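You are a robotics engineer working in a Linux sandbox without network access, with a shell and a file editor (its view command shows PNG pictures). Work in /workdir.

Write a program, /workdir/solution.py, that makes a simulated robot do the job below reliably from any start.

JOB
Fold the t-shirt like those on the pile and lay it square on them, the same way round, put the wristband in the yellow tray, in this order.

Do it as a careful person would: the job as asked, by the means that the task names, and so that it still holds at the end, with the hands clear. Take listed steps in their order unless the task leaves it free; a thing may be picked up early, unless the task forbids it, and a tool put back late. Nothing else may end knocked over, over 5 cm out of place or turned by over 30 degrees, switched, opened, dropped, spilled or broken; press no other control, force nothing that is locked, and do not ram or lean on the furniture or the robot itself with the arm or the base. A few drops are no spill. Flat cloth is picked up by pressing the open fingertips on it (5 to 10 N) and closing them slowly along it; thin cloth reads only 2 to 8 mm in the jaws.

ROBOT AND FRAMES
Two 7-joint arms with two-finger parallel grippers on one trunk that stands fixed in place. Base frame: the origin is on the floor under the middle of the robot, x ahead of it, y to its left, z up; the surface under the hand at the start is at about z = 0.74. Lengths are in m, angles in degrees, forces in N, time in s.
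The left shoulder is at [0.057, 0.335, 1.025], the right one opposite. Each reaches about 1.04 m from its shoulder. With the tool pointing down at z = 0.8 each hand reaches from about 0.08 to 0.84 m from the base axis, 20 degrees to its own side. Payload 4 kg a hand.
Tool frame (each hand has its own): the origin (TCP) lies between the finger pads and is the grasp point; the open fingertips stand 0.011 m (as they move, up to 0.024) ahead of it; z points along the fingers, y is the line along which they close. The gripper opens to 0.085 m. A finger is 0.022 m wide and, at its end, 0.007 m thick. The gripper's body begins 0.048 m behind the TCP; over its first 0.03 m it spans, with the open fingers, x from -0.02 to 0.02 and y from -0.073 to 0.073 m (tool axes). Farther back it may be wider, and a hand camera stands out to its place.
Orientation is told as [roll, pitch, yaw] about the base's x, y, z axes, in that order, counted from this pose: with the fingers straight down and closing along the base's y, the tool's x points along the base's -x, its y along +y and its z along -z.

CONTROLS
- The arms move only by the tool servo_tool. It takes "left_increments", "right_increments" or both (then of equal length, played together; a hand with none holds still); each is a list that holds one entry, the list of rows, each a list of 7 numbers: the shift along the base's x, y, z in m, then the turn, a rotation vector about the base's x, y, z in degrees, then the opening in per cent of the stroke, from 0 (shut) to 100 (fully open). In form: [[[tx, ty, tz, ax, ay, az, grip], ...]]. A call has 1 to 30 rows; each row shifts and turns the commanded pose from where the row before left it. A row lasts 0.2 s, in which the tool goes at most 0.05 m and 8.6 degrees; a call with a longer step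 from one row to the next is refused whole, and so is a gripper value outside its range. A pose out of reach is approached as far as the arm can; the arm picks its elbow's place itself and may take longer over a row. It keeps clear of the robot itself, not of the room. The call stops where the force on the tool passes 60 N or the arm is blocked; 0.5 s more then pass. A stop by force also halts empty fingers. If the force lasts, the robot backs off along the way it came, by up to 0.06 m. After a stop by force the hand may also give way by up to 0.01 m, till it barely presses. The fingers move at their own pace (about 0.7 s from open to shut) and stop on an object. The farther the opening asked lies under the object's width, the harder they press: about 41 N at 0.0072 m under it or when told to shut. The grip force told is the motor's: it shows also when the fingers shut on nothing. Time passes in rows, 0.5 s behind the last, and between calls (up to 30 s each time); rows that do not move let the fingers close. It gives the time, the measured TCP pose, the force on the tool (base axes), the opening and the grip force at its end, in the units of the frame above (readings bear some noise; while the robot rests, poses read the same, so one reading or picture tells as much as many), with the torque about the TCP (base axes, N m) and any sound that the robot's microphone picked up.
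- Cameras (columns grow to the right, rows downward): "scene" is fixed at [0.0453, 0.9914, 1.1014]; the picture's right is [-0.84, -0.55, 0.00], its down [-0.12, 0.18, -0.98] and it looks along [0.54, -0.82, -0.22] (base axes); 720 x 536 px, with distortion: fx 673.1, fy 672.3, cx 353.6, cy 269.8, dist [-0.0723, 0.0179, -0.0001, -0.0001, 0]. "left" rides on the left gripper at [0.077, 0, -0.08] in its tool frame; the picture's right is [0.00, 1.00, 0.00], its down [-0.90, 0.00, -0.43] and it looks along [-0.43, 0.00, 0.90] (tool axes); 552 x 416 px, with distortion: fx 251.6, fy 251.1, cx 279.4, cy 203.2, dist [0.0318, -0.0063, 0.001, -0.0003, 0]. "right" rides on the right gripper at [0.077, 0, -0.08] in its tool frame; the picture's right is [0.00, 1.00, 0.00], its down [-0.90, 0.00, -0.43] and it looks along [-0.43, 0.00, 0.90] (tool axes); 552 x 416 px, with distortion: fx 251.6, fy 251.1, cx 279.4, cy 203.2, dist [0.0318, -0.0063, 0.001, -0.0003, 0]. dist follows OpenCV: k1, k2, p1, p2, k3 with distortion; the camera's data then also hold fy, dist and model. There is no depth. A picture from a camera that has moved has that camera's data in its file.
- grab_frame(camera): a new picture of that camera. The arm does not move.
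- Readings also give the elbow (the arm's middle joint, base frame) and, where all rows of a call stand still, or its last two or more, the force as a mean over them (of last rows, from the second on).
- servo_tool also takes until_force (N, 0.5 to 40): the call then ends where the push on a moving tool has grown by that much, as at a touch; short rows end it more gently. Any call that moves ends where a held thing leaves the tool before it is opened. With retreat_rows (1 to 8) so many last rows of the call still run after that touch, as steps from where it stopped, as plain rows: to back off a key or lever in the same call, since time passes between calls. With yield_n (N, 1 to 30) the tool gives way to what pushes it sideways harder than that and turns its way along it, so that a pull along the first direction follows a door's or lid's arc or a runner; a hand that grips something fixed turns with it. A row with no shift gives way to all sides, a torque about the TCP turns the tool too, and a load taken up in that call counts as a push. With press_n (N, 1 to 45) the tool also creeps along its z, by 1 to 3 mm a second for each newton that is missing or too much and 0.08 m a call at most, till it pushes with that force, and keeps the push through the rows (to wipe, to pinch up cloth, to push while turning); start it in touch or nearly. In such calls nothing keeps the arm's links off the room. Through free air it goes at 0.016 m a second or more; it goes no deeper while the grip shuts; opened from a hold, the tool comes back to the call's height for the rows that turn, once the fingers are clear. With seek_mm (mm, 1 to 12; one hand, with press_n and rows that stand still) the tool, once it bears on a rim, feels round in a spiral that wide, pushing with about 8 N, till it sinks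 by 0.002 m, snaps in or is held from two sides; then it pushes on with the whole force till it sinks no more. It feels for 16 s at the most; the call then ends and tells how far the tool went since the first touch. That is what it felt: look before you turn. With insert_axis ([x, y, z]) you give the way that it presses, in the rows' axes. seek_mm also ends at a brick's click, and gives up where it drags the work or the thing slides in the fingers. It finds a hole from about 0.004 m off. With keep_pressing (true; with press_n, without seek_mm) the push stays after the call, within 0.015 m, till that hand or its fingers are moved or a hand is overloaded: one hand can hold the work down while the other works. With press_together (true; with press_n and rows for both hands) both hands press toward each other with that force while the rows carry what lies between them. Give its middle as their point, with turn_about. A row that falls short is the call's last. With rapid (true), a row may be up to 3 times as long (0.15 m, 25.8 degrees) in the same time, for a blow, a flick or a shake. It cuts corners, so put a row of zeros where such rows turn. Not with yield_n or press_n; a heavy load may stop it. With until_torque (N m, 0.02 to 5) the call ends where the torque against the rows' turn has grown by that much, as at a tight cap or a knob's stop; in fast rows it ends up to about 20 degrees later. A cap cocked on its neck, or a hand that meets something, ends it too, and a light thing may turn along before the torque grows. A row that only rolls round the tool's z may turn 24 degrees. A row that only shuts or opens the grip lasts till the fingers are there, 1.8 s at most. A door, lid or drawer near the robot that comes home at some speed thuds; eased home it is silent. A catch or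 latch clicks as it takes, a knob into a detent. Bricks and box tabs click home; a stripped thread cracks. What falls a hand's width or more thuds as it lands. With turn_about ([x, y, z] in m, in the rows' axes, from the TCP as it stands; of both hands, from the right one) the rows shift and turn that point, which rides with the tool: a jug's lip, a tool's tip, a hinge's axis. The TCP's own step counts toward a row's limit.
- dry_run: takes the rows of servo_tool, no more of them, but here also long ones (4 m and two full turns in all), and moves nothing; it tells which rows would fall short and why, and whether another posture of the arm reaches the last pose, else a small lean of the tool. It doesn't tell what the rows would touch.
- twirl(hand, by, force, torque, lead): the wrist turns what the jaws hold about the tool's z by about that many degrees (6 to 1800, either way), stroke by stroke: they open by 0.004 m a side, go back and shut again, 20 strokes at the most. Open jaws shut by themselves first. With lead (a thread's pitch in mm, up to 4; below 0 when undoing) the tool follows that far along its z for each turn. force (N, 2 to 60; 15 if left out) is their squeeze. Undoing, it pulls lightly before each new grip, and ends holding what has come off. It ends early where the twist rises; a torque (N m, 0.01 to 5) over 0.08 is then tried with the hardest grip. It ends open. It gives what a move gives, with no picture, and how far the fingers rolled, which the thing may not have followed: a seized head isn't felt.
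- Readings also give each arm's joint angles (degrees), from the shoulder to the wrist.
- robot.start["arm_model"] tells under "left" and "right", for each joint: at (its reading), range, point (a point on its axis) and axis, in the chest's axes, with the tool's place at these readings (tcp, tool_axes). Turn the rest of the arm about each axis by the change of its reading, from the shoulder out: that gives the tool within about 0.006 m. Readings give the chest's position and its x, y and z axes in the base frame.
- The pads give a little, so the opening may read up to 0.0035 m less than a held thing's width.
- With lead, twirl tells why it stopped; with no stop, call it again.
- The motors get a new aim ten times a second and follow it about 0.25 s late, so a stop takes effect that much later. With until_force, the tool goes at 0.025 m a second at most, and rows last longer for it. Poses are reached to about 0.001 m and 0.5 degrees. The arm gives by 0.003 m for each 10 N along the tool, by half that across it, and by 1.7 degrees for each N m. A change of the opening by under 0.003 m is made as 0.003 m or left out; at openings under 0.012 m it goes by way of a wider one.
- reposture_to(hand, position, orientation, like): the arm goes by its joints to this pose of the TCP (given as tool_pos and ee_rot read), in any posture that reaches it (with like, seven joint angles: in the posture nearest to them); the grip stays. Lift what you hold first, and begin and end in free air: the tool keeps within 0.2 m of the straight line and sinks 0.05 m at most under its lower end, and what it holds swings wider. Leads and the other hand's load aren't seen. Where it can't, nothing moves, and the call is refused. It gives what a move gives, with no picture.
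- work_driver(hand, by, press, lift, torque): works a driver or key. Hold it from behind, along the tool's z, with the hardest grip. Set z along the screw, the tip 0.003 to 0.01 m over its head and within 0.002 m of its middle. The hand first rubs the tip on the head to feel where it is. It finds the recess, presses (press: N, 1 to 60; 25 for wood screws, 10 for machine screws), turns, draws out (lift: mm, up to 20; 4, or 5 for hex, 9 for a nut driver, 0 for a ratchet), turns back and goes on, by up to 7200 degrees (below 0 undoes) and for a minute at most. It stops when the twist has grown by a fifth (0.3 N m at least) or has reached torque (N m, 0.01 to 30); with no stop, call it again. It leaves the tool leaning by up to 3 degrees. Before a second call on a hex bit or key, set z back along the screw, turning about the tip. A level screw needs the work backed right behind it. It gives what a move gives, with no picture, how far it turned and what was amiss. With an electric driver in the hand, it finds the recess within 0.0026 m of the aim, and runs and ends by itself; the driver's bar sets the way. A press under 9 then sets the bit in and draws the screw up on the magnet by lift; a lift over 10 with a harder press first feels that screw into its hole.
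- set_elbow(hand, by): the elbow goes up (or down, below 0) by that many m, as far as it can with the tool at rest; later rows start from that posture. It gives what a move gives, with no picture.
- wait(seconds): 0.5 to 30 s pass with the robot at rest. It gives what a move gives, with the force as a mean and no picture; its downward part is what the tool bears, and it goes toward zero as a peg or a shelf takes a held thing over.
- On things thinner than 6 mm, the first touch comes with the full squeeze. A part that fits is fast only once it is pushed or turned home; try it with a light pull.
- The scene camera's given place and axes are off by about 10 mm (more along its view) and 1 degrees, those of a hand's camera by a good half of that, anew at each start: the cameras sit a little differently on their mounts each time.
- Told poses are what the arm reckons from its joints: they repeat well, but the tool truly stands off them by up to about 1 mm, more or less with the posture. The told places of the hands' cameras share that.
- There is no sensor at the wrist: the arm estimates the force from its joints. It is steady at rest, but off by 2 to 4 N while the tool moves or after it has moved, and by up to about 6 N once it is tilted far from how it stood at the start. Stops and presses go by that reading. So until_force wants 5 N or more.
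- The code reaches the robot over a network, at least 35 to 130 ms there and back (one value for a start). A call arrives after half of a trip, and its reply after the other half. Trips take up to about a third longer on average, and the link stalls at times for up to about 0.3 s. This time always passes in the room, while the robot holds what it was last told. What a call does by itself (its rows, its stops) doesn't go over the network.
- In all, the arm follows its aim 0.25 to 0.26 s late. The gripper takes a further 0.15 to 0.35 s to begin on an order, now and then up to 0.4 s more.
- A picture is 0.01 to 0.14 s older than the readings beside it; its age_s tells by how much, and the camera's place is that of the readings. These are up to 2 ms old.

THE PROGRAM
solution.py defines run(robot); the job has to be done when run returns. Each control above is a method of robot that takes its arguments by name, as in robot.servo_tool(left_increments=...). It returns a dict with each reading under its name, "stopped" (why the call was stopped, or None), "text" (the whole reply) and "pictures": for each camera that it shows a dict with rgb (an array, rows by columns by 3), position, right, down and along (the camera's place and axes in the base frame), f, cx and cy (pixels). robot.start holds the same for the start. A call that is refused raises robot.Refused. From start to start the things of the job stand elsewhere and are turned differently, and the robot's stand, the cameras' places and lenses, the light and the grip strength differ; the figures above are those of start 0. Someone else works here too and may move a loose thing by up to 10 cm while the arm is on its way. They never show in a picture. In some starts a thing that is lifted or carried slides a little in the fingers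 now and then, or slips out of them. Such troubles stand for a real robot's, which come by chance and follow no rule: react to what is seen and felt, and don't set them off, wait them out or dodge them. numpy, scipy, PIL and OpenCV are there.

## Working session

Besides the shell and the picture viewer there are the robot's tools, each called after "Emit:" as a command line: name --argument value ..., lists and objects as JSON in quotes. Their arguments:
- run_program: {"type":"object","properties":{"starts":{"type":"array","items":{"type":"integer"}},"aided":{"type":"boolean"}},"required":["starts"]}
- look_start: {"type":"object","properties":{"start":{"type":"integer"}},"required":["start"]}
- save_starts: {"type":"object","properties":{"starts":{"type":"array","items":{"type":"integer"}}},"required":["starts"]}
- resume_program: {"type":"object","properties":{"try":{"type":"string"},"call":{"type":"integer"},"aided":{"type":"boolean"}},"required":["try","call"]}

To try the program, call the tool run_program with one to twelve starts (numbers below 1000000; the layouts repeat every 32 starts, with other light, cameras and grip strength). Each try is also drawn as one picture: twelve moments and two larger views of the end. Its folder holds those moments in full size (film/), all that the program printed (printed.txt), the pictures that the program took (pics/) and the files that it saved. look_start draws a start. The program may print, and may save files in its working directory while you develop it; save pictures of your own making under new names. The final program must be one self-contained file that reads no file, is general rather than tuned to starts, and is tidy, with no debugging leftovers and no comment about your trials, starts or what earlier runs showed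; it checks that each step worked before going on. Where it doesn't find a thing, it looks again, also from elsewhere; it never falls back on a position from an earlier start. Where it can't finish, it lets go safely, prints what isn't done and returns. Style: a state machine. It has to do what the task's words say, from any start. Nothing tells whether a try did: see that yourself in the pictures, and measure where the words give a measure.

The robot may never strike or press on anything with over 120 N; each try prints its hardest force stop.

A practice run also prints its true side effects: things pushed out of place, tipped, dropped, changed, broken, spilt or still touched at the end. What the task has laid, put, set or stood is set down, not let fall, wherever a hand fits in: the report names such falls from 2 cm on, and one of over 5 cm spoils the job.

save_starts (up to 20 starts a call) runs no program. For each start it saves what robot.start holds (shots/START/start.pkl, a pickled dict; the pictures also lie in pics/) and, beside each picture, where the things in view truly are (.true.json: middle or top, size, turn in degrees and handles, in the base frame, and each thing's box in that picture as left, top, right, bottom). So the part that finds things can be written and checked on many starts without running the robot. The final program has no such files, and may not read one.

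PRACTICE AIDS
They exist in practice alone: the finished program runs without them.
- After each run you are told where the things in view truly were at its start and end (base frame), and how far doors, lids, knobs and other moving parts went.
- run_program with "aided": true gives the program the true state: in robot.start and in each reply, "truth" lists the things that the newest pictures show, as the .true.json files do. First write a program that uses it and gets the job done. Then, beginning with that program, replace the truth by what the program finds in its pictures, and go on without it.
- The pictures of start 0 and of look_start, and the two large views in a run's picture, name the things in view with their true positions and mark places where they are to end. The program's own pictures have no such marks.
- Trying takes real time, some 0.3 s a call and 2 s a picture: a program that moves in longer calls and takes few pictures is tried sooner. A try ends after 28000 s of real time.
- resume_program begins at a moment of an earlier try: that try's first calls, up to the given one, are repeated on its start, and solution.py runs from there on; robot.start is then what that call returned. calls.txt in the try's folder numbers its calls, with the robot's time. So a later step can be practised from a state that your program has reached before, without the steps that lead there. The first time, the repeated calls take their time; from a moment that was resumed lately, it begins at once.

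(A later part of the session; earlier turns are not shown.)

```bash
cd /workdir && cat src/b_sight.py src/c_measure.py
```

```text
# ---------------------------------------------------------------------------------------------- sight

FINGERS = np.array([(240, 225), (322, 225), (345, 275), (385, 275), (552, 392), (552, 416), (0, 416), (0, 377),
                    (160, 275), (215, 275)], np.int32)      # where the shut gripper hides the picture
BLUE_LEVEL = 0.125
BARE_LEVEL = 0.7
CELL = 0.002


class View:
    """One picture of a hand camera, as maps of how blue, yellow, red and light it is."""

    def __init__(self, hand, picture, shut=True):
        self.hand = hand
        self.picture = picture
        rgb = cv2.GaussianBlur(picture["rgb"].astype(np.float32), (0, 0), 0.7)
        self.free = cv2.fillPoly(np.ones(rgb.shape[:2], np.uint8), [FINGERS] if shut else [], 0).astype(bool)
        pixels = rgb[self.free] + 2
        pale = pixels[np.ptp(np.log(pixels), axis=1) < 0.3]
        white = np.full(3, 200.0, np.float32)
        if len(pale) > 2000:
            white = np.median(pale[pale.sum(1) >= np.percentile(pale.sum(1), 60)], axis=0)
        red, green, blue = np.moveaxis(rgb / white, 2, 0)
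        self.maps = {"blue": (blue - red) / (blue + red + 0.03),
                     "yellow": (np.minimum(red, green) - blue) / (green + blue + 0.1),
                     "red": (red - np.maximum(green, blue) - np.maximum(green - blue, 0) / 2) / (red + green + 0.1),
                     "light": (red + green + blue) / 3}
        self.matrix = np.array([[picture["f"], 0, picture["cx"]], [0, picture["fy"], picture["cy"]], [0, 0, 1]])

    def pose(self, mount):
        """The camera's place and axes, set right by its mount's shift and turn."""
        axes = np.column_stack([self.picture[name] for name in ("right", "down", "along")])
        return self.picture["position"] + axes @ mount[:3], axes @ Rotation.from_rotvec(mount[3:]).as_matrix()

    def project(self, points, mount):
        place, axes = self.pose(mount)
        seen = (points - place) @ axes
        depth = np.maximum(seen[..., 2], 1e-3)
        x, y = seen[..., 0] / depth, seen[..., 1] / depth
        k1, k2, p1, p2, k3 = self.picture["dist"]
        r2 = x * x + y * y
        gain = 1 + r2 * (k1 + r2 * (k2 + r2 * k3))
        column = self.matrix[0, 0] * (x * gain + 2 * p1 * x * y + p2 * (r2 + 2 * x * x)) + self.matrix[0, 2]
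        row = self.matrix[1, 1] * (y * gain + p1 * (r2 + 2 * y * y) + 2 * p2 * x * y) + self.matrix[1, 2]
        return np.where(r2 < 2.2, column, -9).astype(np.float32), np.where(r2 < 2.2, row, -9).astype(np.float32)

    def rays(self, pixels):
        if not len(pixels):
            return np.zeros((0, 3))
        flat = cv2.undistortPoints(pixels.reshape(-1, 1, 2).astype(float), self.matrix, np.array(self.picture["dist"]))
        return np.column_stack([flat.reshape(-1, 2), np.ones(len(pixels))])

    def ground(self, rays, mount, height):
        place, axes = self.pose(mount)
        along = rays @ axes.T
        return place[:2] + along[:, :2] * ((height - place[2]) / np.minimum(along[:, 2], -0.05))[:, None]

    def cloth_edges(self):
        """Rays through edges between cloth and bare table, and through points a step farther along them."""
        blue = self.maps["blue"]
        outlines, _ = cv2.findContours((blue > BLUE_LEVEL).astype(np.uint8), cv2.RETR_LIST, cv2.CHAIN_APPROX_NONE)
        pixels = np.vstack([np.zeros((0, 2), int)] + [line[::3, 0] for line in outlines if len(line) > 100])
        inner = cv2.erode(self.free.astype(np.uint8), np.ones((13, 13)), borderValue=0).astype(bool)
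        pixels = pixels[inner[pixels[:, 1], pixels[:, 0]]].astype(float)

        def sample(image, at):
            return ndimage.map_coordinates(image, at.T[::-1], order=1)

        slope = np.column_stack([sample(ndimage.gaussian_filter(blue, 2, order=order), pixels)
                                 for order in ((0, 1), (1, 0))])
        outward = -slope / (np.linalg.norm(slope, axis=1, keepdims=True) + 1e-9)
        for _ in range(4):
            pixels = pixels + outward * np.clip((sample(blue, pixels) - BLUE_LEVEL) / 0.12, -0.7, 0.7)[:, None]
        bare = sample(self.maps["light"], pixels + 4 * outward) > BARE_LEVEL
        along = outward[bare] @ np.array([[0, 1], [-1, 0]])
        return self.rays(pixels[bare]), self.rays(pixels[bare] + along)


class TopView:
    """Several views laid together on a level plane; rows run along x and columns along y."""

    def __init__(self, views, mounts, height=CLOTH):
        xs, ys = np.arange(0.1, 1.1, CELL), np.arange(-0.95, 0.95, CELL)
        self.xy = np.stack(np.meshgrid(xs, ys, indexing="ij"), -1)
        points = np.dstack([self.xy, np.full(self.xy.shape[:2], height)])
        total = np.full(self.xy.shape[:2], 1e-9)
        self.maps = {name: np.zeros_like(total) for name in views[0].maps}
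        for view in views:
            columns, rows = view.project(points, mounts[view.hand])
            place, _ = view.pose(mounts[view.hand])
            margin = cv2.distanceTransform(np.pad(view.free, 1).astype(np.uint8), cv2.DIST_L2, 3)[1:-1, 1:-1]
            weight = cv2.remap(np.clip((margin - 2) / 12, 0, 1), columns, rows, cv2.INTER_LINEAR)
            weight = weight * ((place[2] - height) / np.linalg.norm(points - place, axis=2)) ** 16
            total += weight
            for name, image in view.maps.items():
                self.maps[name] += weight * cv2.remap(image, columns, rows, cv2.INTER_LINEAR)
        self.seen = total > 1e-6
        self.maps = {name: image / total for name, image in self.maps.items()}

    def patches(self, mask, least_area):
        """The connected parts of a mask, with their holes filled, largest first."""
        mask = ndimage.binary_opening(ndimage.binary_fill_holes(mask), iterations=1)
        labels, count = ndimage.label(mask)
        areas = np.bincount(labels.ravel(), minlength=count + 1)[1:] * CELL ** 2
        return [labels == index + 1 for index in np.argsort(-areas) if areas[index] >= least_area]

    def cloths(self, where=True):
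        blue = ndimage.binary_opening((self.maps["blue"] > BLUE_LEVEL) & where, iterations=1)
        return self.patches(blue, 0.04)

    def whole(self, mask):
        """Whether all round a patch was in view."""
        rim = ndimage.binary_dilation(mask, iterations=3) & ~mask
        return self.seen[rim].mean() > 0.99


def calibrate(views, shirt_points):
    """How each camera sits on its mount: the shift and turn that lay the flat shirt's edges in all views together."""
    spread = np.tile([0.006] * 3 + [math.radians(0.6)] * 3, 2)
    shirt = cKDTree(shirt_points[::7])

    def mounts(guess):
        return dict(zip(HANDS, (guess * spread).reshape(2, 6)))

    def laid(guess, which):
        return [view.ground(rays[which], mounts(guess)[view.hand], CLOTH) for view, rays in zip(views, edges)]

    edges = []
    for view in views:
        rays = view.cloth_edges()
        near = shirt.query(view.ground(rays[0], np.zeros(6), CLOTH))[0] < 0.025
        edges.append([part[near] for part in rays])
    guess = np.zeros(12)
    for reach in (0.035, 0.02, 0.01, 0.006):
        points = laid(guess, 0)
        ways = np.vstack(laid(guess, 1)) - np.vstack(points)
        ways /= np.linalg.norm(ways, axis=1, keepdims=True)
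        owner = np.concatenate([np.full(len(part), index) for index, part in enumerate(points)])
        points = np.vstack(points)
        pairs = []
        for index in np.unique(owner):
            own, others = np.flatnonzero(owner == index), np.flatnonzero(owner != index)
            pairs.append(np.column_stack([others, own[cKDTree(points[own]).query(points[others])[1]]]))
        first, second = np.vstack(pairs).T
        gap = points[first] - points[second]
        match = ((np.linalg.norm(gap, axis=1) < reach) & ((ways[first] * ways[second]).sum(1) > 0.95)
                 & (np.abs((gap * ways[second]).sum(1)) < 0.006))
        first, second = first[match], second[match]
        if len(first) < 200:
            raise Setback("too little of the shirt's outline is in view")
        across = ways[second] @ np.array([[0, 1], [-1, 0]])

        def misfit(trial):
            places = np.vstack(laid(trial, 0))
            return np.concatenate([((places[first] - places[second]) * across).sum(1), trial * 0.003])

        guess = least_squares(misfit, guess, loss="soft_l1", f_scale=reach / 5).x
    return mounts(guess)


# ---------------------------------------------------------------------------------------------- measuring

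def outline_of(top, mask):
    return top.xy[ndimage.binary_dilation(mask) & ~mask]


def edge_line(points, start, end, side):
    """The line v = offset + slope * u along the left (side 1) or right (side -1) edge of an outline."""
    places = []
    for u in np.arange(start, end, 0.01):
        cut = points[np.abs(points[:, 0] - u) < 0.004, 1]
        if len(cut):
            places.append((u, side * np.max(side * cut)))
    if len(places) < 8:
        raise Setback("an edge of the cloth is missing in the picture")
    u, v = np.array(places).T
    return least_squares(lambda line: line[0] + line[1] * u - v, [np.median(v), 0], loss="cauchy", f_scale=0.003).x


def centred(frame, outline, start, end):
    """The frame turned and shifted onto the middle line between an outline's two sides, and their distance."""
    for _ in range(2):
        left, right = (edge_line(frame.local(outline), start, end, side) for side in (1, -1))
        offset, slope = (left + right) / 2
        frame = frame.moved(0, offset, math.atan(slope))
    return frame, (left - right) @ [1, (start + end) / 2]


def near_end(points, half_width):
    """Where an outline ends toward the robot, over its middle part."""
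    cuts = [points[np.abs(points[:, 1] - v) < 0.005, 0] for v in np.linspace(-half_width, half_width, 15)]
    return float(np.median([cut.min() for cut in cuts if len(cut)]))


def emblem_in(top, mask):
    """The middle of the yellow print on a shirt's front, or None."""
    prints = top.patches(mask & (top.maps["yellow"] > 0.15), 0.0012)
    return top.xy[prints[0]].mean(0) if prints else None


def band_in(top):
    """The red wristband, or None."""
    red = top.maps["red"] > 0.11
    for patch in top.patches(ndimage.binary_dilation(red, iterations=8), 0.003):
        band = Footprint(top.xy[patch & red])
        if 0.036 < band.size[1] < 0.1:
            return band
    return None


def tray_in(top, in_part=False):
    """The yellow tray, or None."""
    for patch in top.patches(top.maps["yellow"] > 0.15, 0.004):
        tray = Footprint(top.xy[patch])
        if tray.size[1] < 0.21 and (in_part or (tray.size > [0.095, 0.135]).all() and top.whole(patch)):
            return tray
    return None


class Footprint:
    """The least rectangle round a thing; its frame starts in the middle and heads along the short side."""

    def __init__(self, points):
        middle, sides, angle = cv2.minAreaRect(points.astype(np.float32))
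        heading = angle if sides[0] < sides[1] else angle + 90
        self.frame = Frame(middle, math.radians((heading + 90) % 180 - 90))
        self.middle = self.frame.origin
        self.size = np.sort(sides)

    def nearest_side(self, point):
        """How far inside the nearest side a point lies, and the way out across that side."""
        local = self.frame.local(point)
        inside = self.size / 2 - np.abs(local)
        side = inside.argmin()
        return inside[side], math.copysign(1, local[side]) * (self.frame.along, self.frame.across)[side]


class FlatShirt:
    """The shirt as it lies spread out; its frame starts in the middle of the hem."""

    def __init__(self, top, mask, length):
        if not top.whole(mask):
            raise Setback("a part of the shirt is out of view")
        if emblem_in(top, mask) is not None:
            raise Setback("the shirt does not lie face down")
        outline = outline_of(top, mask)
        start = Frame((outline[:, 0].max() - length, np.median(outline[:, 1])), 0.0)
        frame, self.width = centred(start, outline, 0.1, 0.36)
        self.frame = frame.moved(frame.local(outline)[:, 0].max() - length, 0)
        self.length = length
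        self.mask = mask
        points = self.frame.local(outline)
        upper = points[points[:, 0] > length / 2]
        self.cuff = -upper[:, 1].min()
        if abs(upper[:, 1].max() - self.cuff) > 0.05 or self.cuff < 0.6 * self.width:
            raise Setback("the shirt is not spread out")
        self.sleeve_edge = edge_line(upper[:, ::-1] * [-1, 1], self.width / 2 - 0.02, self.cuff - 0.02, 1)


class TurnedShirt:
    """The shirt face up with the side toward the pile folded under, and perhaps the other side too."""

    def __init__(self, top, mask, flat):
        if not top.whole(mask):
            raise Setback("a part of the shirt is out of view")
        self.mask = mask
        self.outline = outline_of(top, mask)
        frame = Frame(emblem_in(top, mask), 0.0)
        for _ in range(2):
            left, right = (edge_line(frame.local(self.outline), -0.4, -0.14, side) for side in (1, -1))
            self.narrow = (left - right) @ [1, -0.27] < 0.68 * flat.width
            middle = (left + right) / 2 if self.narrow else left - [flat.width / 2, 0]
            frame = frame.moved(0, 0, math.atan2(-(middle @ [1, -0.36]), 0.36))
        points = frame.local(self.outline)
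        self.frame = frame.moved(points[np.abs(points[:, 1]) < 0.11, 0].max() - flat.length, 0)
        points = self.frame.local(self.outline)
        self.hem = near_end(points, 0.1)
        self.left = edge_line(points, 0.08, 0.62 if self.narrow else 0.38, 1)
        self.right = edge_line(points, 0.08, 0.62, -1)


class Pile:
    """The folded shirts, from two views; their frame starts in the middle of the fold and heads for the collar."""

    def __init__(self, views, mounts, near):
        self.top = self.height(views, mounts, near)
        top = TopView(views[:1], mounts, self.top - 0.004)
        mask = self.find(top, near)
        if not top.whole(mask):
            raise Setback("a part of the pile is out of view")
        self.outline = outline_of(top, mask)
        start = Frame((np.percentile(self.outline[:, 0], 2), np.median(self.outline[:, 1])), 0.0)
        frame, self.width = centred(start, self.outline, 0.04, 0.28)
        self.frame = frame.moved(near_end(frame.local(self.outline), 0.35 * self.width), 0)
        self.length = self.frame.local(self.outline)[:, 0].max()
        self.middle = self.frame.at(self.length / 2, 0)[:2]

    @staticmethod
    def find(top, near):
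        for mask in top.cloths():
            if np.linalg.norm(top.xy[mask].mean(0) - near) < 0.15:
                return mask
        raise Setback("the pile is not in view")

    def height(self, views, mounts, near):
        """The height at which the two lines of sight to the top shirt's emblem meet."""
        level = TABLE + 0.05
        spots, slopes = [], []
        for view in views:
            top = TopView([view], mounts, level)
            emblem = emblem_in(top, self.find(top, near))
            if emblem is None:
                raise Setback("no shirt's front shows on top of the pile")
            camera, _ = view.pose(mounts[view.hand])
            spots.append(emblem)
            slopes.append((camera[:2] - emblem) / (camera[2] - level))
        spread = slopes[0] - slopes[1]
        return level + (spots[1] - spots[0]) @ spread / (spread @ spread)

    def covers(self, points, margin):
        return np.all(np.abs(self.frame.local(points) - [self.length / 2, 0])
                      < np.array([self.length, self.width]) / 2 + margin, axis=-1)

    def bounds(self, outline):
        """How far an outline reaches to the front, right, back and left in this pile's frame."""
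        points = self.frame.local(outline)
        return np.concatenate([points.min(0), points.max(0)])
```

```bash
cd /workdir && cat dev/cfg.py dev/build.sh dev/ksim.py; ls dev
```

```text
SCANS=('scan_pile',); SNAP=('scene','left','right'); STOP='find_band'
A=dict(SPLIT=True,WAIST=.002); B=dict(SPLIT=True,WAIST=.002,RAMP=5,CLEAR=.05)
def VARIANT(n): return A if n//32%2==0 else B
#!/bin/bash
# build.sh [cfg.py]: with a cfg the dev wrapper is added
cd /workdir; rm -rf dev/tickets; mkdir dev/tickets
if [ -n "$1" ]; then cat src/[a-e]_*.py dev/wrap.py "$1" > solution.py; else cat src/*.py > solution.py; fi
python3 -m py_compile solution.py && rm -rf __pycache__
"""ksim.py [-v] layouts...: kinematic run of solution.py (dev build) with made-up perception"""
import sys,os,json,glob,pickle,runpy,math,numpy as np
sys.path.insert(0,'/workdir/dev'); from kin import *; from pole import pole
D=np.diag([-1.,1,-1]); H=('left','right')
def truth(n):
    T={}
    for f in glob.glob('/workdir/shots/%d/**/*.true.json'%n,recursive=True):
        j=json.load(open(f))
        for t in (j if isinstance(j,list) else j.get('things',j.get('truth',[]))): T.setdefault(t['name'],[]).append(t)
    return T
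class Sim:
    class Refused(Exception): pass
    def __init__(s,n,verbose):
        s.start=pickle.load(open('/workdir/shots/%d/start.pkl'%n,'rb')); s.st={k:v for k,v in s.start.items() if k!='pictures'}; s.v=verbose
        s.P={h:(np.array(s.st[h+'_tool_pos']),Rot.from_euler('xyz',s.st[h+'_ee_rot'],degrees=True).as_matrix()@D) for h in H}
        s.q={h:ik(h,s.st[h+'_joint angles'],*s.P[h])[0] for h in H}; s.t=0; s.tag=''; s.stats={}; s.o={h:.085 for h in H}
    def note(s):
        S=s.stats.setdefault(s.tag,dict(clear=(9,),lim=(999,),err=0,j6=999,pole=9))
        c=clear(s.q['left'],s.q['right']); S['clear']=min(S['clear'],c); s.cmin=min(s.cmin,c)
        for h in H:
            m=np.minimum(s.q[h]-A[h][5][:,0],A[h][5][:,1]-s.q[h]); S['lim']=min(S['lim'],(round(m.min()),h[0]+str(m.argmin()+1))); S['j6']=min(S['j6'],s.q[h][5]); S['pole']=min(S['pole'],pole(h,s.q[h])[0])
        return S
    def reply(s,what):
        for h in H:
            p,R=s.P[h]; s.st[h+'_tool_pos']=list(p); s.st[h+'_ee_rot']=list(Rot.from_matrix(R@D).as_euler('xyz',degrees=True)); s.st[h+'_joint angles']=list(s.q[h]); s.st[h+'_opening']=max(s.o[h],0.007*(s.tag[:4] in('turn','tuck','stac') or s.tag=='band' and s.P[h][0][2]<.83)); s.st[h+'_force']=[0,0,0]; s.st[h+'_finger_force']=6
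        s.st.update(time_s=s.t,text='',stopped=None)
        if s.v and (s.v=='-v' or s.tag[:4] in s.v): print(s.tag[:4],what,*['%s %s sw%d |'%(np.round(s.P[h][0],2),np.round(s.q[h]).astype(int),swivel(h,s.q[h])) for h in H],*s.cmin)
        return dict(s.st)
    def servo_tool(s,left_increments=None,right_increments=None,**kw):
        rows={h:r[0] for h,r in zip(H,(left_increments,right_increments)) if r}; n=len(list(rows.values())[0]); assert n<=30; s.cmin=(9,)
        for i in range(n):
            e=0
            for h in rows:
                w=rows[h][i]; p,R=s.P[h]; assert np.linalg.norm(w[:3])<=0.05 and np.linalg.norm(w[3:6])<=8.6 and 0<=w[6]<=100,w
                s.P[h]=p+w[:3],Rot.from_rotvec(w[3:6],degrees=True).as_matrix()@R; s.q[h],x=ik(h,s.q[h],*s.P[h],it=25); e=max(e,x); s.o[h]=w[6]*.00085
            S=s.note(); S['err']=max(S['err'],e)
        s.t+=n*.2+.6; return s.reply('%2d'%n)
    def reposture_to(s,hand,position,orientation,like):
        p,R=np.array(position),Rot.from_euler('xyz',orientation,degrees=True).as_matrix()@D; q=np.array(like,float); s.cmin=(9,)
        for _ in range(12): q,e=ik(hand,q+.5*(np.array(like)-q),p,R,it=60)
        q0=s.q[hand]; s.t+=1+np.abs(q-q0).max()/40
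        for f in np.linspace(0,1,8): s.q[hand]=q0+f*(q-q0); s.note()
        s.P[hand]=p,R; return s.reply('RP')
    def wait(s,seconds): return dict(s.st)
    def grab_frame(s,camera): return {**s.st,'pictures':{camera:None}}
LAY=pickle.load(open('/workdir/dev/layouts.pkl','rb')) if os.path.exists('/workdir/dev/layouts.pkl') else None
def run(G,n,verbose,V={}):
    g=G['Job'].survey.__globals__; Frame=g['Frame']; State=g['State']; sim=Sim(n,verbose); lay=LAY[n]
    for k,v in V.items():
        if k in g: g[k]=v
        else: g['K'][k]=v
    class O: pass
    g['View']=lambda *a:None
    job=G['Job'](sim); UPP=g['ELBOW_UP']
    def pile(*a):
        o=O(); o.frame=Frame(lay['pile'],math.radians(lay['pile_yaw'])).moved(-.181,0); o.length=.357; o.width=.275; o.top=.8 if job.lifted else .779; o.middle=np.array(lay['pile']); o.bounds=lambda x:np.zeros(4)
        o.outline=np.array([o.frame.at(u,v)[:2] for u in(0,.356) for v in(-.1375,.1375)]); return o
    g['Pile']=pile; job.lies_as_seen=lambda *a:True
    def inspect():
        job.arms.regroup(left=UPP,right=UPP); e=job.pile.frame.origin[0]; y=job.shirt_y
        for x,t in((e+.12,10),(e+.38,20)): job.views_from(State.INSPECT,left=(x,y+.14,1.17,0,t),right=(x,y-.14,1.17,0,t))
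        first=job.shirt is None
        o=job.shirt=O(); o.frame=job.free_place((.585,.284)).moved(-.01,0.005,-.02); o.hem=.005; o.left=np.array([job.half_width-.006,0]); o.right=-o.left; o.mask=None
        return State.TUCK_SIDE if first else State.STACK
    def survey():
        job.arms.regroup(left=UPP,right=UPP); job.views_from(State.SURVEY,left=(0.5,0.5,1.15,90,10),right=(0.5,-0.45,1.15,-90,10))
        for x,t in((.66,20),(.34,10)): job.views_from(State.SURVEY,left=(x,.3,1.17,0,t),right=(x,-.15,1.17,0,t))
        job.pile=job.look_at_pile(State.SURVEY,lay['pile']); f=job.flat=O(); f.frame=Frame(lay['hem'],math.radians(lay['yaw'])); f.length=.704; f.width=.498; f.cuff=.378; f.sleeve_edge=np.array([.789,-.655]); f.mask=None
        job.tray=O(); job.tray.frame=Frame(lay['tray'],0.); job.tray.size=np.array([.11,.15]); job.tray.middle=job.tray.frame.origin; job.tray.nearest_side=lambda p:g['Footprint'].nearest_side(job.tray,p); job.band=np.array(lay['band']); job.half_width=(.275+g["WAIST"])/2
        return State.TURN_OVER
    job.survey=survey; job.inspect=inspect; job.small_things=lambda h:None; g['tray_in']=lambda t,**k:job.tray; g['band_in']=lambda t:type('B',(),dict(middle=job.band,size=[.055,.055])); g['print']=lambda *a:None if 'is done' in a[0] else print(n,*a)
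    step=job.step
    def tagged(state): sim.tag='band' if 'BAND' in state.name or 'TRAY' in state.name else 'look' if state.name in('SURVEY','INSPECT','CHECK_PILE') else state.value; return step(state)
    job.step=tagged; job.work()
    return sim
if __name__=='__main__':
    a=sys.argv[1:]; verbose=a.pop(0) if a and a[0][0]=='-' else None; V=eval('dict(%s)'%a.pop(0)) if a and '=' in a[0] else {}
    G=runpy.run_path('/workdir/solution.py')
    for n in map(int,a) if a else range(32):
        sim=run(G,n,verbose,V)
        print('%2d t%3.0f'%(n,sim.t),' | '.join('%s %.2f %s-%s lim %d%s j6 %d P%.2f%s'%(t[:4],S['clear'][0],S['clear'][1][0],S['clear'][2][0],*S['lim'],S['j6'],S['pole'],' ERR %.3f'%S['err'] if S['err']>.002 else '') for t,S in sim.stats.items() if t not in('look','band')))
ba.py
bandpos.py
bp.py
build.sh
cfg.py
cfg_band.py
exp3.py
exp4.py
fake.py
fake2.py
fin.py
fst.py
hm.py
j.py
kin.py
ksim.py
kv.py
layouts.pkl
lib0.py
lib1.py
maps.py
met.py
mont.py
old
pole.py
reg.py
rep.sh
skew.py
sn.py
tab.py
ten.py
tickets
traydbg.py
tv.py
vis.py
wrap.py
```

```bash
cd /workdir && cat dev/wrap.py; cat dev/met.py; cat dev/ten.py; ls runs | tail -30; ls runs/033_start838; grep -rhoi "[^\n]\{0,100\}reach[^\n]\{0,150\}" runs/*/printed.txt | sed 's/[0-9.]\+/N/g' | sort | uniq -c | sort -rn | head -20
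```

```text
import os, pickle, time, traceback
def start_no(): return int(os.getcwd().split('start')[-1].split('_')[0])
def freeze(o):
    if type(o).__name__ in('Frame','FlatShirt','Pile','TurnedShirt','Footprint'): return ('__obj__',type(o).__name__,{k:freeze(v) for k,v in vars(o).items()})
    return o
def thaw(o):
    if isinstance(o,tuple) and len(o)==3 and isinstance(o[0],str) and o[0]=='__obj__':
        x=object.__new__(globals()[o[1]]); vars(x).update({k:thaw(v) for k,v in o[2].items()}); return x
    return o
class Spy:
    """logs calls"""
    def __init__(s,robot):
        s.r=robot; s.Refused=robot.Refused; s.log=[]; s.f=open('trace.txt','w'); s.t0=time.time(); s.start=robot.start
        s.log.append(('start',s.start)); s.tag=''; s.calls=0
    def say(s,*a): print(*a,file=s.f,flush=True)
    def __getattr__(s,name):
        def call(**kw):
            r=dict(getattr(s.r,name)(**kw)); s.calls+=1
            if name=='servo_tool' and SNAP and s.tag=='stack' and all(0.001<r[h+'_opening']<0.015 for h in HANDS):
                r['snaps']={c:s.r.grab_frame(camera=c)['pictures'][c] for c in SNAP}; s.calls+=len(SNAP)
            r['calls']=s.calls
            s.log.append((s.tag,r))
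            if name in('servo_tool','reposture_to'):
                n=len([v for k,v in kw.items() if 'incr' in k][0][0]) if name=='servo_tool' else -1
                s.say('#%d/%d %s n=%d t=%.1f wall=%.0f'%(len(s.log)-1,s.calls,s.tag,n,r.get('time_s',-1),time.time()-s.t0),r.get('stopped') or '',' | '.join(l for l in r['text'].split('\n') if ':' not in l[:34] and 'joints allow' not in l))
                for h in HANDS:
                    if h+'_increments' in kw or kw.get('hand')==h: s.say('    ',h[0],r[h+'_tool_pos'],'F',r[h+'_force'],'o',r[h+'_opening'],r[h+'_finger_force'],np.round(r.get(h+'_joint angles')).astype(int))
            return r
        return call
    def save(s): pickle.dump(s.log,open('log.pkl','wb'))
class DevJob(Job):
    prev=None
    def look_at_pile(s,state,middle):
        p=Job.look_at_pile(s,state,middle)
        if state is State.CHECK_PILE: s.stacked=p
        return p
    def step(s,state):
        spy=s.robot; np.set_printoptions(precision=3,suppress=True,linewidth=200)
        spy.tag=tag={State.INSPECT:s.prev,State.CHECK_PILE:'stack'}.get(state) or state.value
        if state in(State.TURN_OVER,State.TUCK_SIDE): s.prev=state.value
        nxt=Job.step(s,state)
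        spy.say('==',state.name,'->',nxt.name,'call',spy.calls,'stray %.4f'%getattr(s,'stray',0),'top %.4f'%(s.pile.top if s.pile else 0),'%.4f'%s.stacked.top if hasattr(s,'stacked') else '')
        def dump(tag): pickle.dump({k:freeze(v) for k,v in vars(s).items() if k not in('robot','arms','setbacks')},open('state_%s.pkl'%tag,'wb'))
        dump(tag); pickle.dump(s.mounts,open('mounts.pkl','wb'))
        scan={State.STACK:'scan_strip',State.TUCK_SIDE:'scan_turned'}.get(nxt) if state is State.INSPECT else 'scan_pile' if state is State.CHECK_PILE else None
        if scan in SCANS: spy.tag=scan; globals()[scan](s); dump(scan)
        return State.DONE if nxt.value==STOP else nxt
def run(robot):
    spy=Spy(robot); V=dict(VARIANT(start_no())); spy.say(V)
    for k,v in V.items():
        assert k in globals(),k; globals()[k]=v
    try: DevJob(spy).work()
    except Exception: spy.say(traceback.format_exc()); print(traceback.format_exc()[-400:])
    finally: spy.save()
def scan(job,c,z,xs):
    for i,dx in enumerate(xs):
        for dy in (-0.11,-0.04,0.03,0.11)[::1-2*(i%2)]:
            job.arms.move({'right':Goal((c[0]+dx,c[1]+dy,z),aim(0,10),0.0)}); r=job.robot.grab_frame(camera='right')
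def scan_pile(job): scan(job,job.pile.frame.at(.18,0),1.03,(-0.15,0.02))
def scan_strip(job):
    job.arms.move({'left':Goal((0.5,0.35,1.1))}); scan(job,job.shirt.frame.at(.35,0),1.0,(-0.27,-0.04,0.17))
    job.arms.regroup(left=ELBOW_UP,right=ELBOW_UP)
def scan_turned(job): scan_strip(job)
SNAP=(); SCANS=(); STOP=None
def VARIANT(n): return {}
"""met.py runs...: outline of the laid shirt from the height map (cached), in the pile's frame"""
import sys,os,pickle; sys.path.insert(0,'/workdir/dev')
src=open('/workdir/dev/hm.py').read().split("if __name__")[0].replace("    im=cv2.applyColorMap","    return U,V,H,cloth,rgb,st\n    im=cv2.applyColorMap").replace("np.arange(0.18,-0.18,-res)","np.arange(0.195,-0.195,-res)"); exec(src)
def maps(run):
    f='/workdir/runs/%s/hm.pkl'%run
    if not os.path.exists(f):
        U,V,H,cloth,rgb,st=hmap(run,'scan_pile'); pickle.dump((U[:,0],V[0],H.astype('f2'),cloth,rgb.astype('u1'),st['pile'][2]['top']),open(f,'wb'))
    return pickle.load(open(f,'rb'))
def metric(run):
    us,vs,H,cloth,rgb,top=maps(run); H=H.astype('f4')-top; U,V=np.meshgrid(us,vs,indexing='ij')
    m=cloth&((H>.009)|(V>.146)|(V<-.149)|(np.abs(V)<.09)); m=ndimage.binary_opening(ndimage.binary_fill_holes(m),iterations=3); l,n=ndimage.label(m); m=l==1+np.argmax(np.bincount(l.ravel())[1:])
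    rows=[i for i in range(len(us)) if .025<us[i]<.345 and m[i].sum()>100]; u=us[rows]
    Lf=np.array([vs[m[i]].max() for i in rows]); Rt=np.array([-vs[m[i]].min() for i in rows]); at=lambda x,c:np.median(x[np.abs(u-c)<.02])
    h=H[ndimage.binary_erosion(m,iterations=10)&(U<.29)&(U>.03)]
    em=(rgb[...,0].astype(int)-rgb[...,2]>40)&(U<.27)&(U>.08)&(np.abs(V)<.09)
    return dict(m=m,L=[at(Lf,c) for c in(.05,.17,.30)],R=[at(Rt,c) for c in(.05,.17,.30)],out=[np.percentile(x,98)-np.median(x) for x in(Lf,Rt)],W=np.percentile(Lf,98)+np.percentile(Rt,98),hump=np.percentile(h,99)-np.median(h),sd=h.std(),ev=V[em].mean(),eu=U[em].mean(),rgb=rgb,H=H)
def setting(run):
    L=pickle.load(open('/workdir/runs/%s/log.pkl'%run,'rb')); o=[r for g,r in L if g=='stack' and all(0.001<r.get(h+'_opening',0)<.015 for h in HANDS)]
    s=pickle.load(open('/workdir/runs/%s/state_stack.pkl'%run,'rb'))['shirt'][2]; f=s['frame'][2]; F=Frame(f['origin'],f['yaw'])
    def z(r,h): return (Rotation.from_euler('xyz',r[h+'_ee_rot'],degrees=True).as_matrix()@np.diag([-1,1,-1]))[:,2]
    lean=lambda r,h:math.degrees(math.atan2(-z(r,h)[1],-z(r,h)[2])); p=[F.local(np.array(o[0][h+'_tool_pos'])+TIP*z(o[0],h)) for h in HANDS]
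    back=max(o,key=lambda r:r['right_tool_pos'][0]*(r['right_tool_pos'][2]>1)); tries=sum(1 for g,r in L if g=='stack' and r.get('left_tool_pos',[0,0,1])[2]<.775 and r['right_tool_pos'][2]<.775)
    return dict(inl=s['left']@[1,.35]-p[0][1],inr=p[1][1]-s['right']@[1,.35],w=(s['left']-s['right'])@[1,.35],tl=lean(o[0],'left'),rel=lean(back,'left')-lean(o[0],'left'),tr=lean(back,'right'),ol=o[-1]['left_opening'],orr=o[-1]['right_opening'],n=tries)
if __name__=='__main__':
    ims=[]
    for run in sys.argv[2:]:
        if not os.path.exists('/workdir/runs/%s/state_scan_pile.pkl'%run) or 'stacked' not in pickle.load(open('/workdir/runs/%s/state_scan_pile.pkl'%run,'rb')): continue
        M=metric(run); S=setting(run); j=lambda v:' '.join('%3.0f'%(1000*x) for x in v); k=run.split('start')[1]
        print('%s L%-2d in %s w %s tl %2.0f%+3.0f tr%+3.0f o %.1f %.1f n%d | L %s R %s | W %s out %s hump %s ev %s'%(k,int(k)%32,j([S['inl'],S['inr']]),j([S['w']]),S['tl'],S['rel'],S['tr'],1000*S['ol'],1000*S['orr'],S['n'],j(M['L']),j(M['R']),j([M['W']]),j(M['out']),j([M['hump']]),j([M['ev']])))
        pic=np.ascontiguousarray(np.clip(M['rgb'][...,::-1]*(120/np.median(M['rgb'][M['m']].mean(1))),0,255).astype('u1')); cv2.drawContours(pic,cv2.findContours(M['m'].astype('u1'),0,1)[0],-1,(0,0,255),1); cv2.putText(pic,k,(4,18),0,.6,(0,0,255),2)
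        hm=cv2.applyColorMap(np.clip(M['H']/.05*255,0,255).astype('u1'),cv2.COLORMAP_TURBO); hm[~M['m']]=255; ims.append(np.vstack([pic,hm]) if len(sys.argv)<16 else pic)
    c=6 if len(ims)<13 else 7; ims+=[ims[0]*0]*(-len(ims)%c); cv2.imwrite(sys.argv[1],np.vstack([np.hstack(ims[i:i+c]) for i in range(0,len(ims),c)]))
import sys,pickle,numpy as np
for run in sys.argv[1:]:
    L=pickle.load(open('/workdir/runs/%s/log.pkl'%run,'rb')); o=[r for g,r in L if g=='stack' and all(0.001<r.get(h+'_opening',0)<.015 for h in('left','right'))]
    print(run[-3:],'T',' '.join('%4.1f'%((r['right_force'][1]-r['left_force'][1])/2) for r in o),'| Fz %.0f %.0f'%(o[0]['left_force'][2],o[0]['right_force'][2]),'| ol',' '.join('%.1f'%(1000*r['left_opening']) for r in o),'| or',' '.join('%.1f'%(1000*r['right_opening']) for r in o))
031_start725
031_start730
031_start731
031_start733
031_start734
031_start742
032_start800
032_start801
032_start802
032_start803
032_start804
032_start805
032_start806
032_start807
032_start808
032_start809
032_start810
032_start811
033_start835
033_start837
033_start838
033_start840
033_start841
033_start854
033_start867
033_start869
033_start870
033_start872
033_start873
033_start886
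calls.txt
film
film.png
log.pkl
mounts.pkl
pics
printed.txt
solution.py
state_stack.pkl
state_survey.pkl
state_tuck_side.pkl
state_turn_over.pkl
trace.txt
     10 ded early: out of reach
      1 o clear posture reaches the last pose from here; it does with the tool tur
      1 o clear posture reaches the last pose from here)
```

```bash
cd /workdir && grep -h "out of reach" runs/*/trace.txt runs/*/printed.txt 2>/dev/null | cut -c1-420 | sed 's/^#[0-9/]* //' | tail -15; echo; sed -n '/== INSPECT -> STACK/,$p' runs/033_start838/trace.txt | cut -c1-260 | head -90
```

```text
tuck_side n=3 t=164.3 wall=1315  left hand out of reach, approached as far as the arm can: row 1 (row 1: the arm would meet the robot's body; short by 0.032 m and 0.0 degrees)
tuck_side n=3 t=165.0 wall=1316  left hand out of reach, approached as far as the arm can: row 1 (row 1: the arm would meet the robot's body; short by 0.032 m and 0.0 degrees)
tuck_side n=3 t=166.8 wall=1319  left hand out of reach, approached as far as the arm can: row 1 (row 1: the arm would meet the robot's body; short by 0.032 m and 0.0 degrees)
tuck_side n=3 t=168.7 wall=1320  left hand out of reach, approached as far as the arm can: row 1 (row 1: the arm would meet the robot's body; short by 0.032 m and 0.0 degrees)
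stack n=4 t=149.3 wall=1131 stopped in row 3 (left hand): the arm was blocked (arm near the robot's body); the commanded pose is now the measured one left hand out of reach, approached as far as the arm can: row 3 (row 3: the arm would meet the robot's body; short by 0.032 m and 0.0 degrees)
tuck_side # 22 a move ended early: out of reach
tuck_side # 23 a move ended early: out of reach
tuck_side # 26 a move ended early: out of reach
tuck_side # 27 a move ended early: out of reach
tuck_side SETBACK a move ended early: out of reach
tuck_side SETBACK a move ended early: out of reach
turn_over SETBACK a move ended early: out of reach
tuck_side SETBACK a move ended early: out of reach
stack SETBACK a move ended early: out of reach
stack SETBACK a move ended early: out of reach

== INSPECT -> STACK call 62 stray 0.0000 top 0.7620 
#63/63 stack n=8 t=123.5 wall=955  
     r [0.3989, -0.4429, 1.2592] F [1.6, 0.0, 0.8] o 0.0 28.8 [-30   2  -9  66  -4 103  21]
#65/65 stack n=3 t=125.8 wall=960  
     r [0.3985, -0.5715, 1.2601] F [1.6, -0.5, 0.1] o 0.0 29.2 [-41  12   0  54  -7 106  38]
#67/67 stack n=9 t=129.4 wall=967  
     l [0.4994, 0.2504, 1.126] F [-0.5, 0.8, 0.2] o 0.0 28.7 [ -6  20 -25  69   9  92 -18]
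     r [0.5005, -0.2504, 1.1249] F [0.9, 1.5, -0.8] o 0.0 29.0 [ -2  20 -19  69   6  92 -16]
#68/68 stack n=1 t=131.0 wall=970  
     l [0.4994, 0.2504, 1.1259] F [-0.5, 0.7, 0.2] o 0.0 29.1 [ -6  20 -25  69   9  92 -18]
     r [0.5011, -0.2491, 1.125] F [0.4, 0.8, -0.7] o 0.0 28.6 [ -2  20 -19  69   6  92 -16]
#69/69 stack n=12 t=134.2 wall=976  
     l [0.6011, -0.046, 0.8638] F [0.9, 2.1, -0.3] o 0.0 28.8 [ -3  61 -52  72  18  47  58]
     r [0.5966, -0.1723, 0.8639] F [1.6, -0.8, -0.7] o 0.0 28.8 [  18   43    2   77   -2   60 -108]
#72/72 stack n=2 t=136.2 wall=991  
     l [0.6013, -0.0453, 0.7806] F [-0.1, 2.6, 1.8] o 0.0647 0.0 [ -2  68 -50  74  20  39  60]
     r [0.5968, -0.1727, 0.7812] F [2.0, 1.0, 0.1] o 0.0653 0.0 [  18   50    3   81   -3   49 -107]
#73/76 stack n=10 t=140.9 wall=1124  
     l [0.6037, -0.0459, 0.7706] F [-0.3, 2.2, 9.4] o 0.0052 36.5 [ -2  69 -49  74  21  38  61]
     r [0.5998, -0.1718, 0.7698] F [1.8, 0.5, 7.6] o 0.0067 22.0 [  18   51    3   81   -3   48 -107]
#74/80 stack n=1 t=142.1 wall=1161  
     l [0.6007, -0.0455, 0.7936] F [-0.6, 1.6, -1.7] o 0.0052 35.8 [ -2  67 -50  74  20  40  60]
     r [0.5961, -0.1723, 0.7936] F [1.5, 0.0, -0.4] o 0.0067 21.5 [  18   49    3   81   -3   51 -107]
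#75/84 stack n=10 t=145.3 wall=1251  
     l [0.599, -0.0348, 1.1573] F [-0.7, -8.5, 0.1] o 0.0052 36.0 [  5  48 -56  35  12  89  54]
     r [0.5943, -0.182, 1.1608] F [1.4, 9.4, -0.8] o 0.0067 21.3 [  16   38    4   30   -4  111 -106]
#76/88 stack n=12 t=148.8 wall=1337  
     l [0.6332, -0.4825, 1.1325] F [0.2, -4.3, 0.5] o 0.0049 35.5 [ 46  67 -33  26  23  13  23]
     r [0.6436, -0.6317, 1.16] F [-1.0, 9.5, 0.5] o 0.0067 20.8 [-27  44   4  22  -4  99 -58]
#77/92 stack n=1 t=150.1 wall=1365  
     l [0.6314, -0.4817, 1.1422] F [0.8, -8.0, 0.3] o 0.0049 35.7 [ 46  66 -32  26  23  13  22]
     r [0.6448, -0.6364, 1.1592] F [0.4, 13.2, 0.5] o 0.0067 21.2 [-27  43   4  23  -4  98 -58]
#78/96 stack n=8 t=152.8 wall=1416  
     l [0.6258, -0.4812, 1.1233] F [0.9, -7.4, 0.2] o 0.0049 35.7 [ 46  66 -32  27  23  15  23]
     r [0.6395, -0.6368, 1.135] F [0.8, 12.6, 2.2] o 0.0067 20.5 [-27  45   5  24  -4  99 -58]
#79/100 stack n=4 t=154.6 wall=1462  
     l [0.5348, -0.4842, 1.0405] F [1.3, -9.5, -1.5] o 0.0049 36.0 [ 49  66 -34  29  20  33  24]
     r [0.5494, -0.6427, 1.0336] F [0.2, 14.6, 2.2] o 0.0067 20.4 [-31  39   5  53  -3  88 -52]
#80/104 stack n=1 t=155.8 wall=1492  
     l [0.5386, -0.4847, 1.0277] F [2.2, -11.9, 0.4] o 0.0049 35.8 [ 49  68 -35  25  20  36  26]
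     r [0.5488, -0.645, 1.0299] F [-0.1, 15.1, 1.4] o 0.0067 20.2 [-31  40   5  52  -3  89 -52]
#81/108 stack n=9 t=158.7 wall=1589  
     l [0.3335, -0.4994, 0.8184] F [1.6, -14.0, 4.1] o 0.0049 35.7 [ 61  75 -31  32  24  43  13]
     r [0.337, -0.6559, 0.8121] F [8.7, 17.3, 13.2] o 0.0067 21.9 [-48  34   2 109  -3  37 -34]
#82/112 stack n=1 t=160.0 wall=1629  
     l [0.3302, -0.4988, 0.8148] F [4.8, -14.5, 12.6] o 0.0049 36.1 [ 62  75 -31  31  24  44  13]
     r [0.3356, -0.6559, 0.8115] F [11.4, 18.3, 21.5] o 0.0072 22.2 [-48  34   2 109  -3  37 -34]
#83/113 stack n=5 t=164.6 wall=1715  
     l [0.2784, -0.4631, 0.8572] F [0.5, -7.9, 0.2] o 0.0296 0.0 [ 55  70 -40  40  14  48  14]
     r [0.2827, -0.6619, 0.8639] F [2.7, 8.2, -1.7] o 0.0304 0.3 [-37  33  14 102   7  56 -43]
#85/115 stack n=2 t=166.7 wall=1738  
     l [0.2789, -0.463, 0.9188] F [1.0, -5.9, 1.0] o 0.0296 0.1 [ 56  67 -40  35  13  56  13]
     r [0.2836, -0.6626, 0.9235] F [2.7, 7.5, -1.8] o 0.0304 0.2 [-36  27  14  98   8  66 -41]
== STACK -> INSPECT call 115 stray 0.0000 top 0.7633 
#86/116 tuck_side n=18 t=168.9 wall=1770 stopped in row 8 (right hand): the arm was blocked; the commanded pose is now the measured one 
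     l [0.3573, -0.2238, 0.9989] F [2.4, 7.4, 3.6] o 0.0168 0.5 [ 33  36 -36  78   7  47 -10]
     r [0.377, -0.4573, 0.9917] F [2.8, 7.7, 1.8] o 0.0165 0.0 [-23  15   1 100  -2  74 -32]
#87/117 tuck_side n=-1 t=172.0 wall=1788  
     l [0.5, 0.2507, 1.1248] F [-1.9, -0.1, -1.6] o 0.0165 0.1 [ -3  20 -20  69   6  92 -16]
#88/118 tuck_side n=-1 t=174.2 wall=1791  
     r [0.4999, -0.2498, 1.1249] F [0.7, -0.2, -1.1] o 0.0165 0.0 [ -2  20 -18  69   6  92 -16]
#89/119 tuck_side n=1 t=175.5 wall=1792  
     l [0.5, 0.2501, 1.1248] F [-1.2, 0.0, -1.6] o 0.0 25.2 [ -2  20 -20  69   7  92 -16]
     r [0.4999, -0.2502, 1.1238] F [1.6, -0.9, -0.9] o 0.0 26.1 [ -2  20 -18  69   6  92 -16]
#90/120 tuck_side n=6 t=177.3 wall=1795  
     l [0.4082, 0.012, 1.1938] F [-1.3, 1.2, 0.0] o 0.0 25.5 [ 32  20 -25  58  17  98 -52]
     r [0.4083, -0.2675, 1.1941] F [1.6, 0.4, 0.0] o 0.0 25.6 [ -6  -1 -18  81   2  90 -11]
#93/123 tuck_side n=6 t=179.7 wall=1800  
     l [0.663, 0.0144, 1.1923] F [-0.6, 2.2, -0.1] o 0.0 26.2 [ 28  42 -18  24  26  93 -33]
     r [0.6641, -0.2673, 1.1923] F [-0.5, 0.6, -1.9] o 0.0 25.4 [  0  29 -15  45  12  87 -11]
== INSPECT -> SURVEY call 125 stray 0.0000 top 0.7633 
#96/126 survey n=7 t=183.1 wall=1807  
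     l [0.5009, 0.249, 1.1243] F [-1.3, 1.2, 1.4] o 0.0 25.9 [ -6  21 -25  69   8  92 -17]
     r [0.5001, -0.2503, 1.1241] F [1.7, 0.0, 0.2] o 0.0 25.4 [ -2  20 -19  69   6  92 -16]
#97/127 survey n=1 t=184.7 wall=1810  
     l [0.4999, 0.2487, 1.1244] F [-0.7, 1.3, 1.5] o 0.0 25.2 [ -6  20 -25  69   8  92 -17]
     r [0.5001, -0.2503, 1.1242] F [1.9, 0.1, 0.1] o 0.0 25.8 [ -2  20 -19  69   6  92 -16]
#98/128 survey n=11 t=187.7 wall=1814  
     l [0.4998, 0.4953, 1.173] F [-1.3, 0.0, 1.2] o 0.0 24.9 [-17  20  -4  59  11  98 -75]
     r [0.5001, -0.4469, 1.174] F [2.1, 0.5, -1.0] o 0.0 24.7 [ -6  19   3  61   9  98 -79]
#101/131 survey n=11 t=190.8 wall=1821  
     l [0.6517, 0.2993, 1.1924] F [-2.8, 1.5, 0.0] o 0.0 26.0 [ -7  28 -23  48  14  86  -9]
     r [0.6522, -0.1503, 1.192] F [0.3, 0.7, -0.1] o 0.0 25.6 [ 13  33 -18  39  19  91 -24]
#104/134 survey n=8 t=193.4 wall=1827  
     l [0.3354, 0.2999, 1.1927] F [-1.6, 1.6, -0.8] o 0.0 25.5 [-22 -12 -21  90  -4  92   1]
     r [0.3356, -0.1505, 1.1929] F [2.1, 1.7, 0.6] o 0.0 25.2 [ 13  -3 -23  83   5  92 -36]
== SURVEY -> SURVEY call 137 stray 0.0000 top 0.7633 
#108/138 survey n=5 t=197.6 wall=1837  
     l [0.499, 0.2507, 1.1253] F [-1.3, 2.7, 0.4] o 0.0 25.8 [ -9  21 -30  69  10  92 -19]
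     r [0.4987, -0.2492, 1.1254] F [1.4, 0.4, -0.6] o 0.0 25.8 [  0  19 -15  70   5  92 -15]
```

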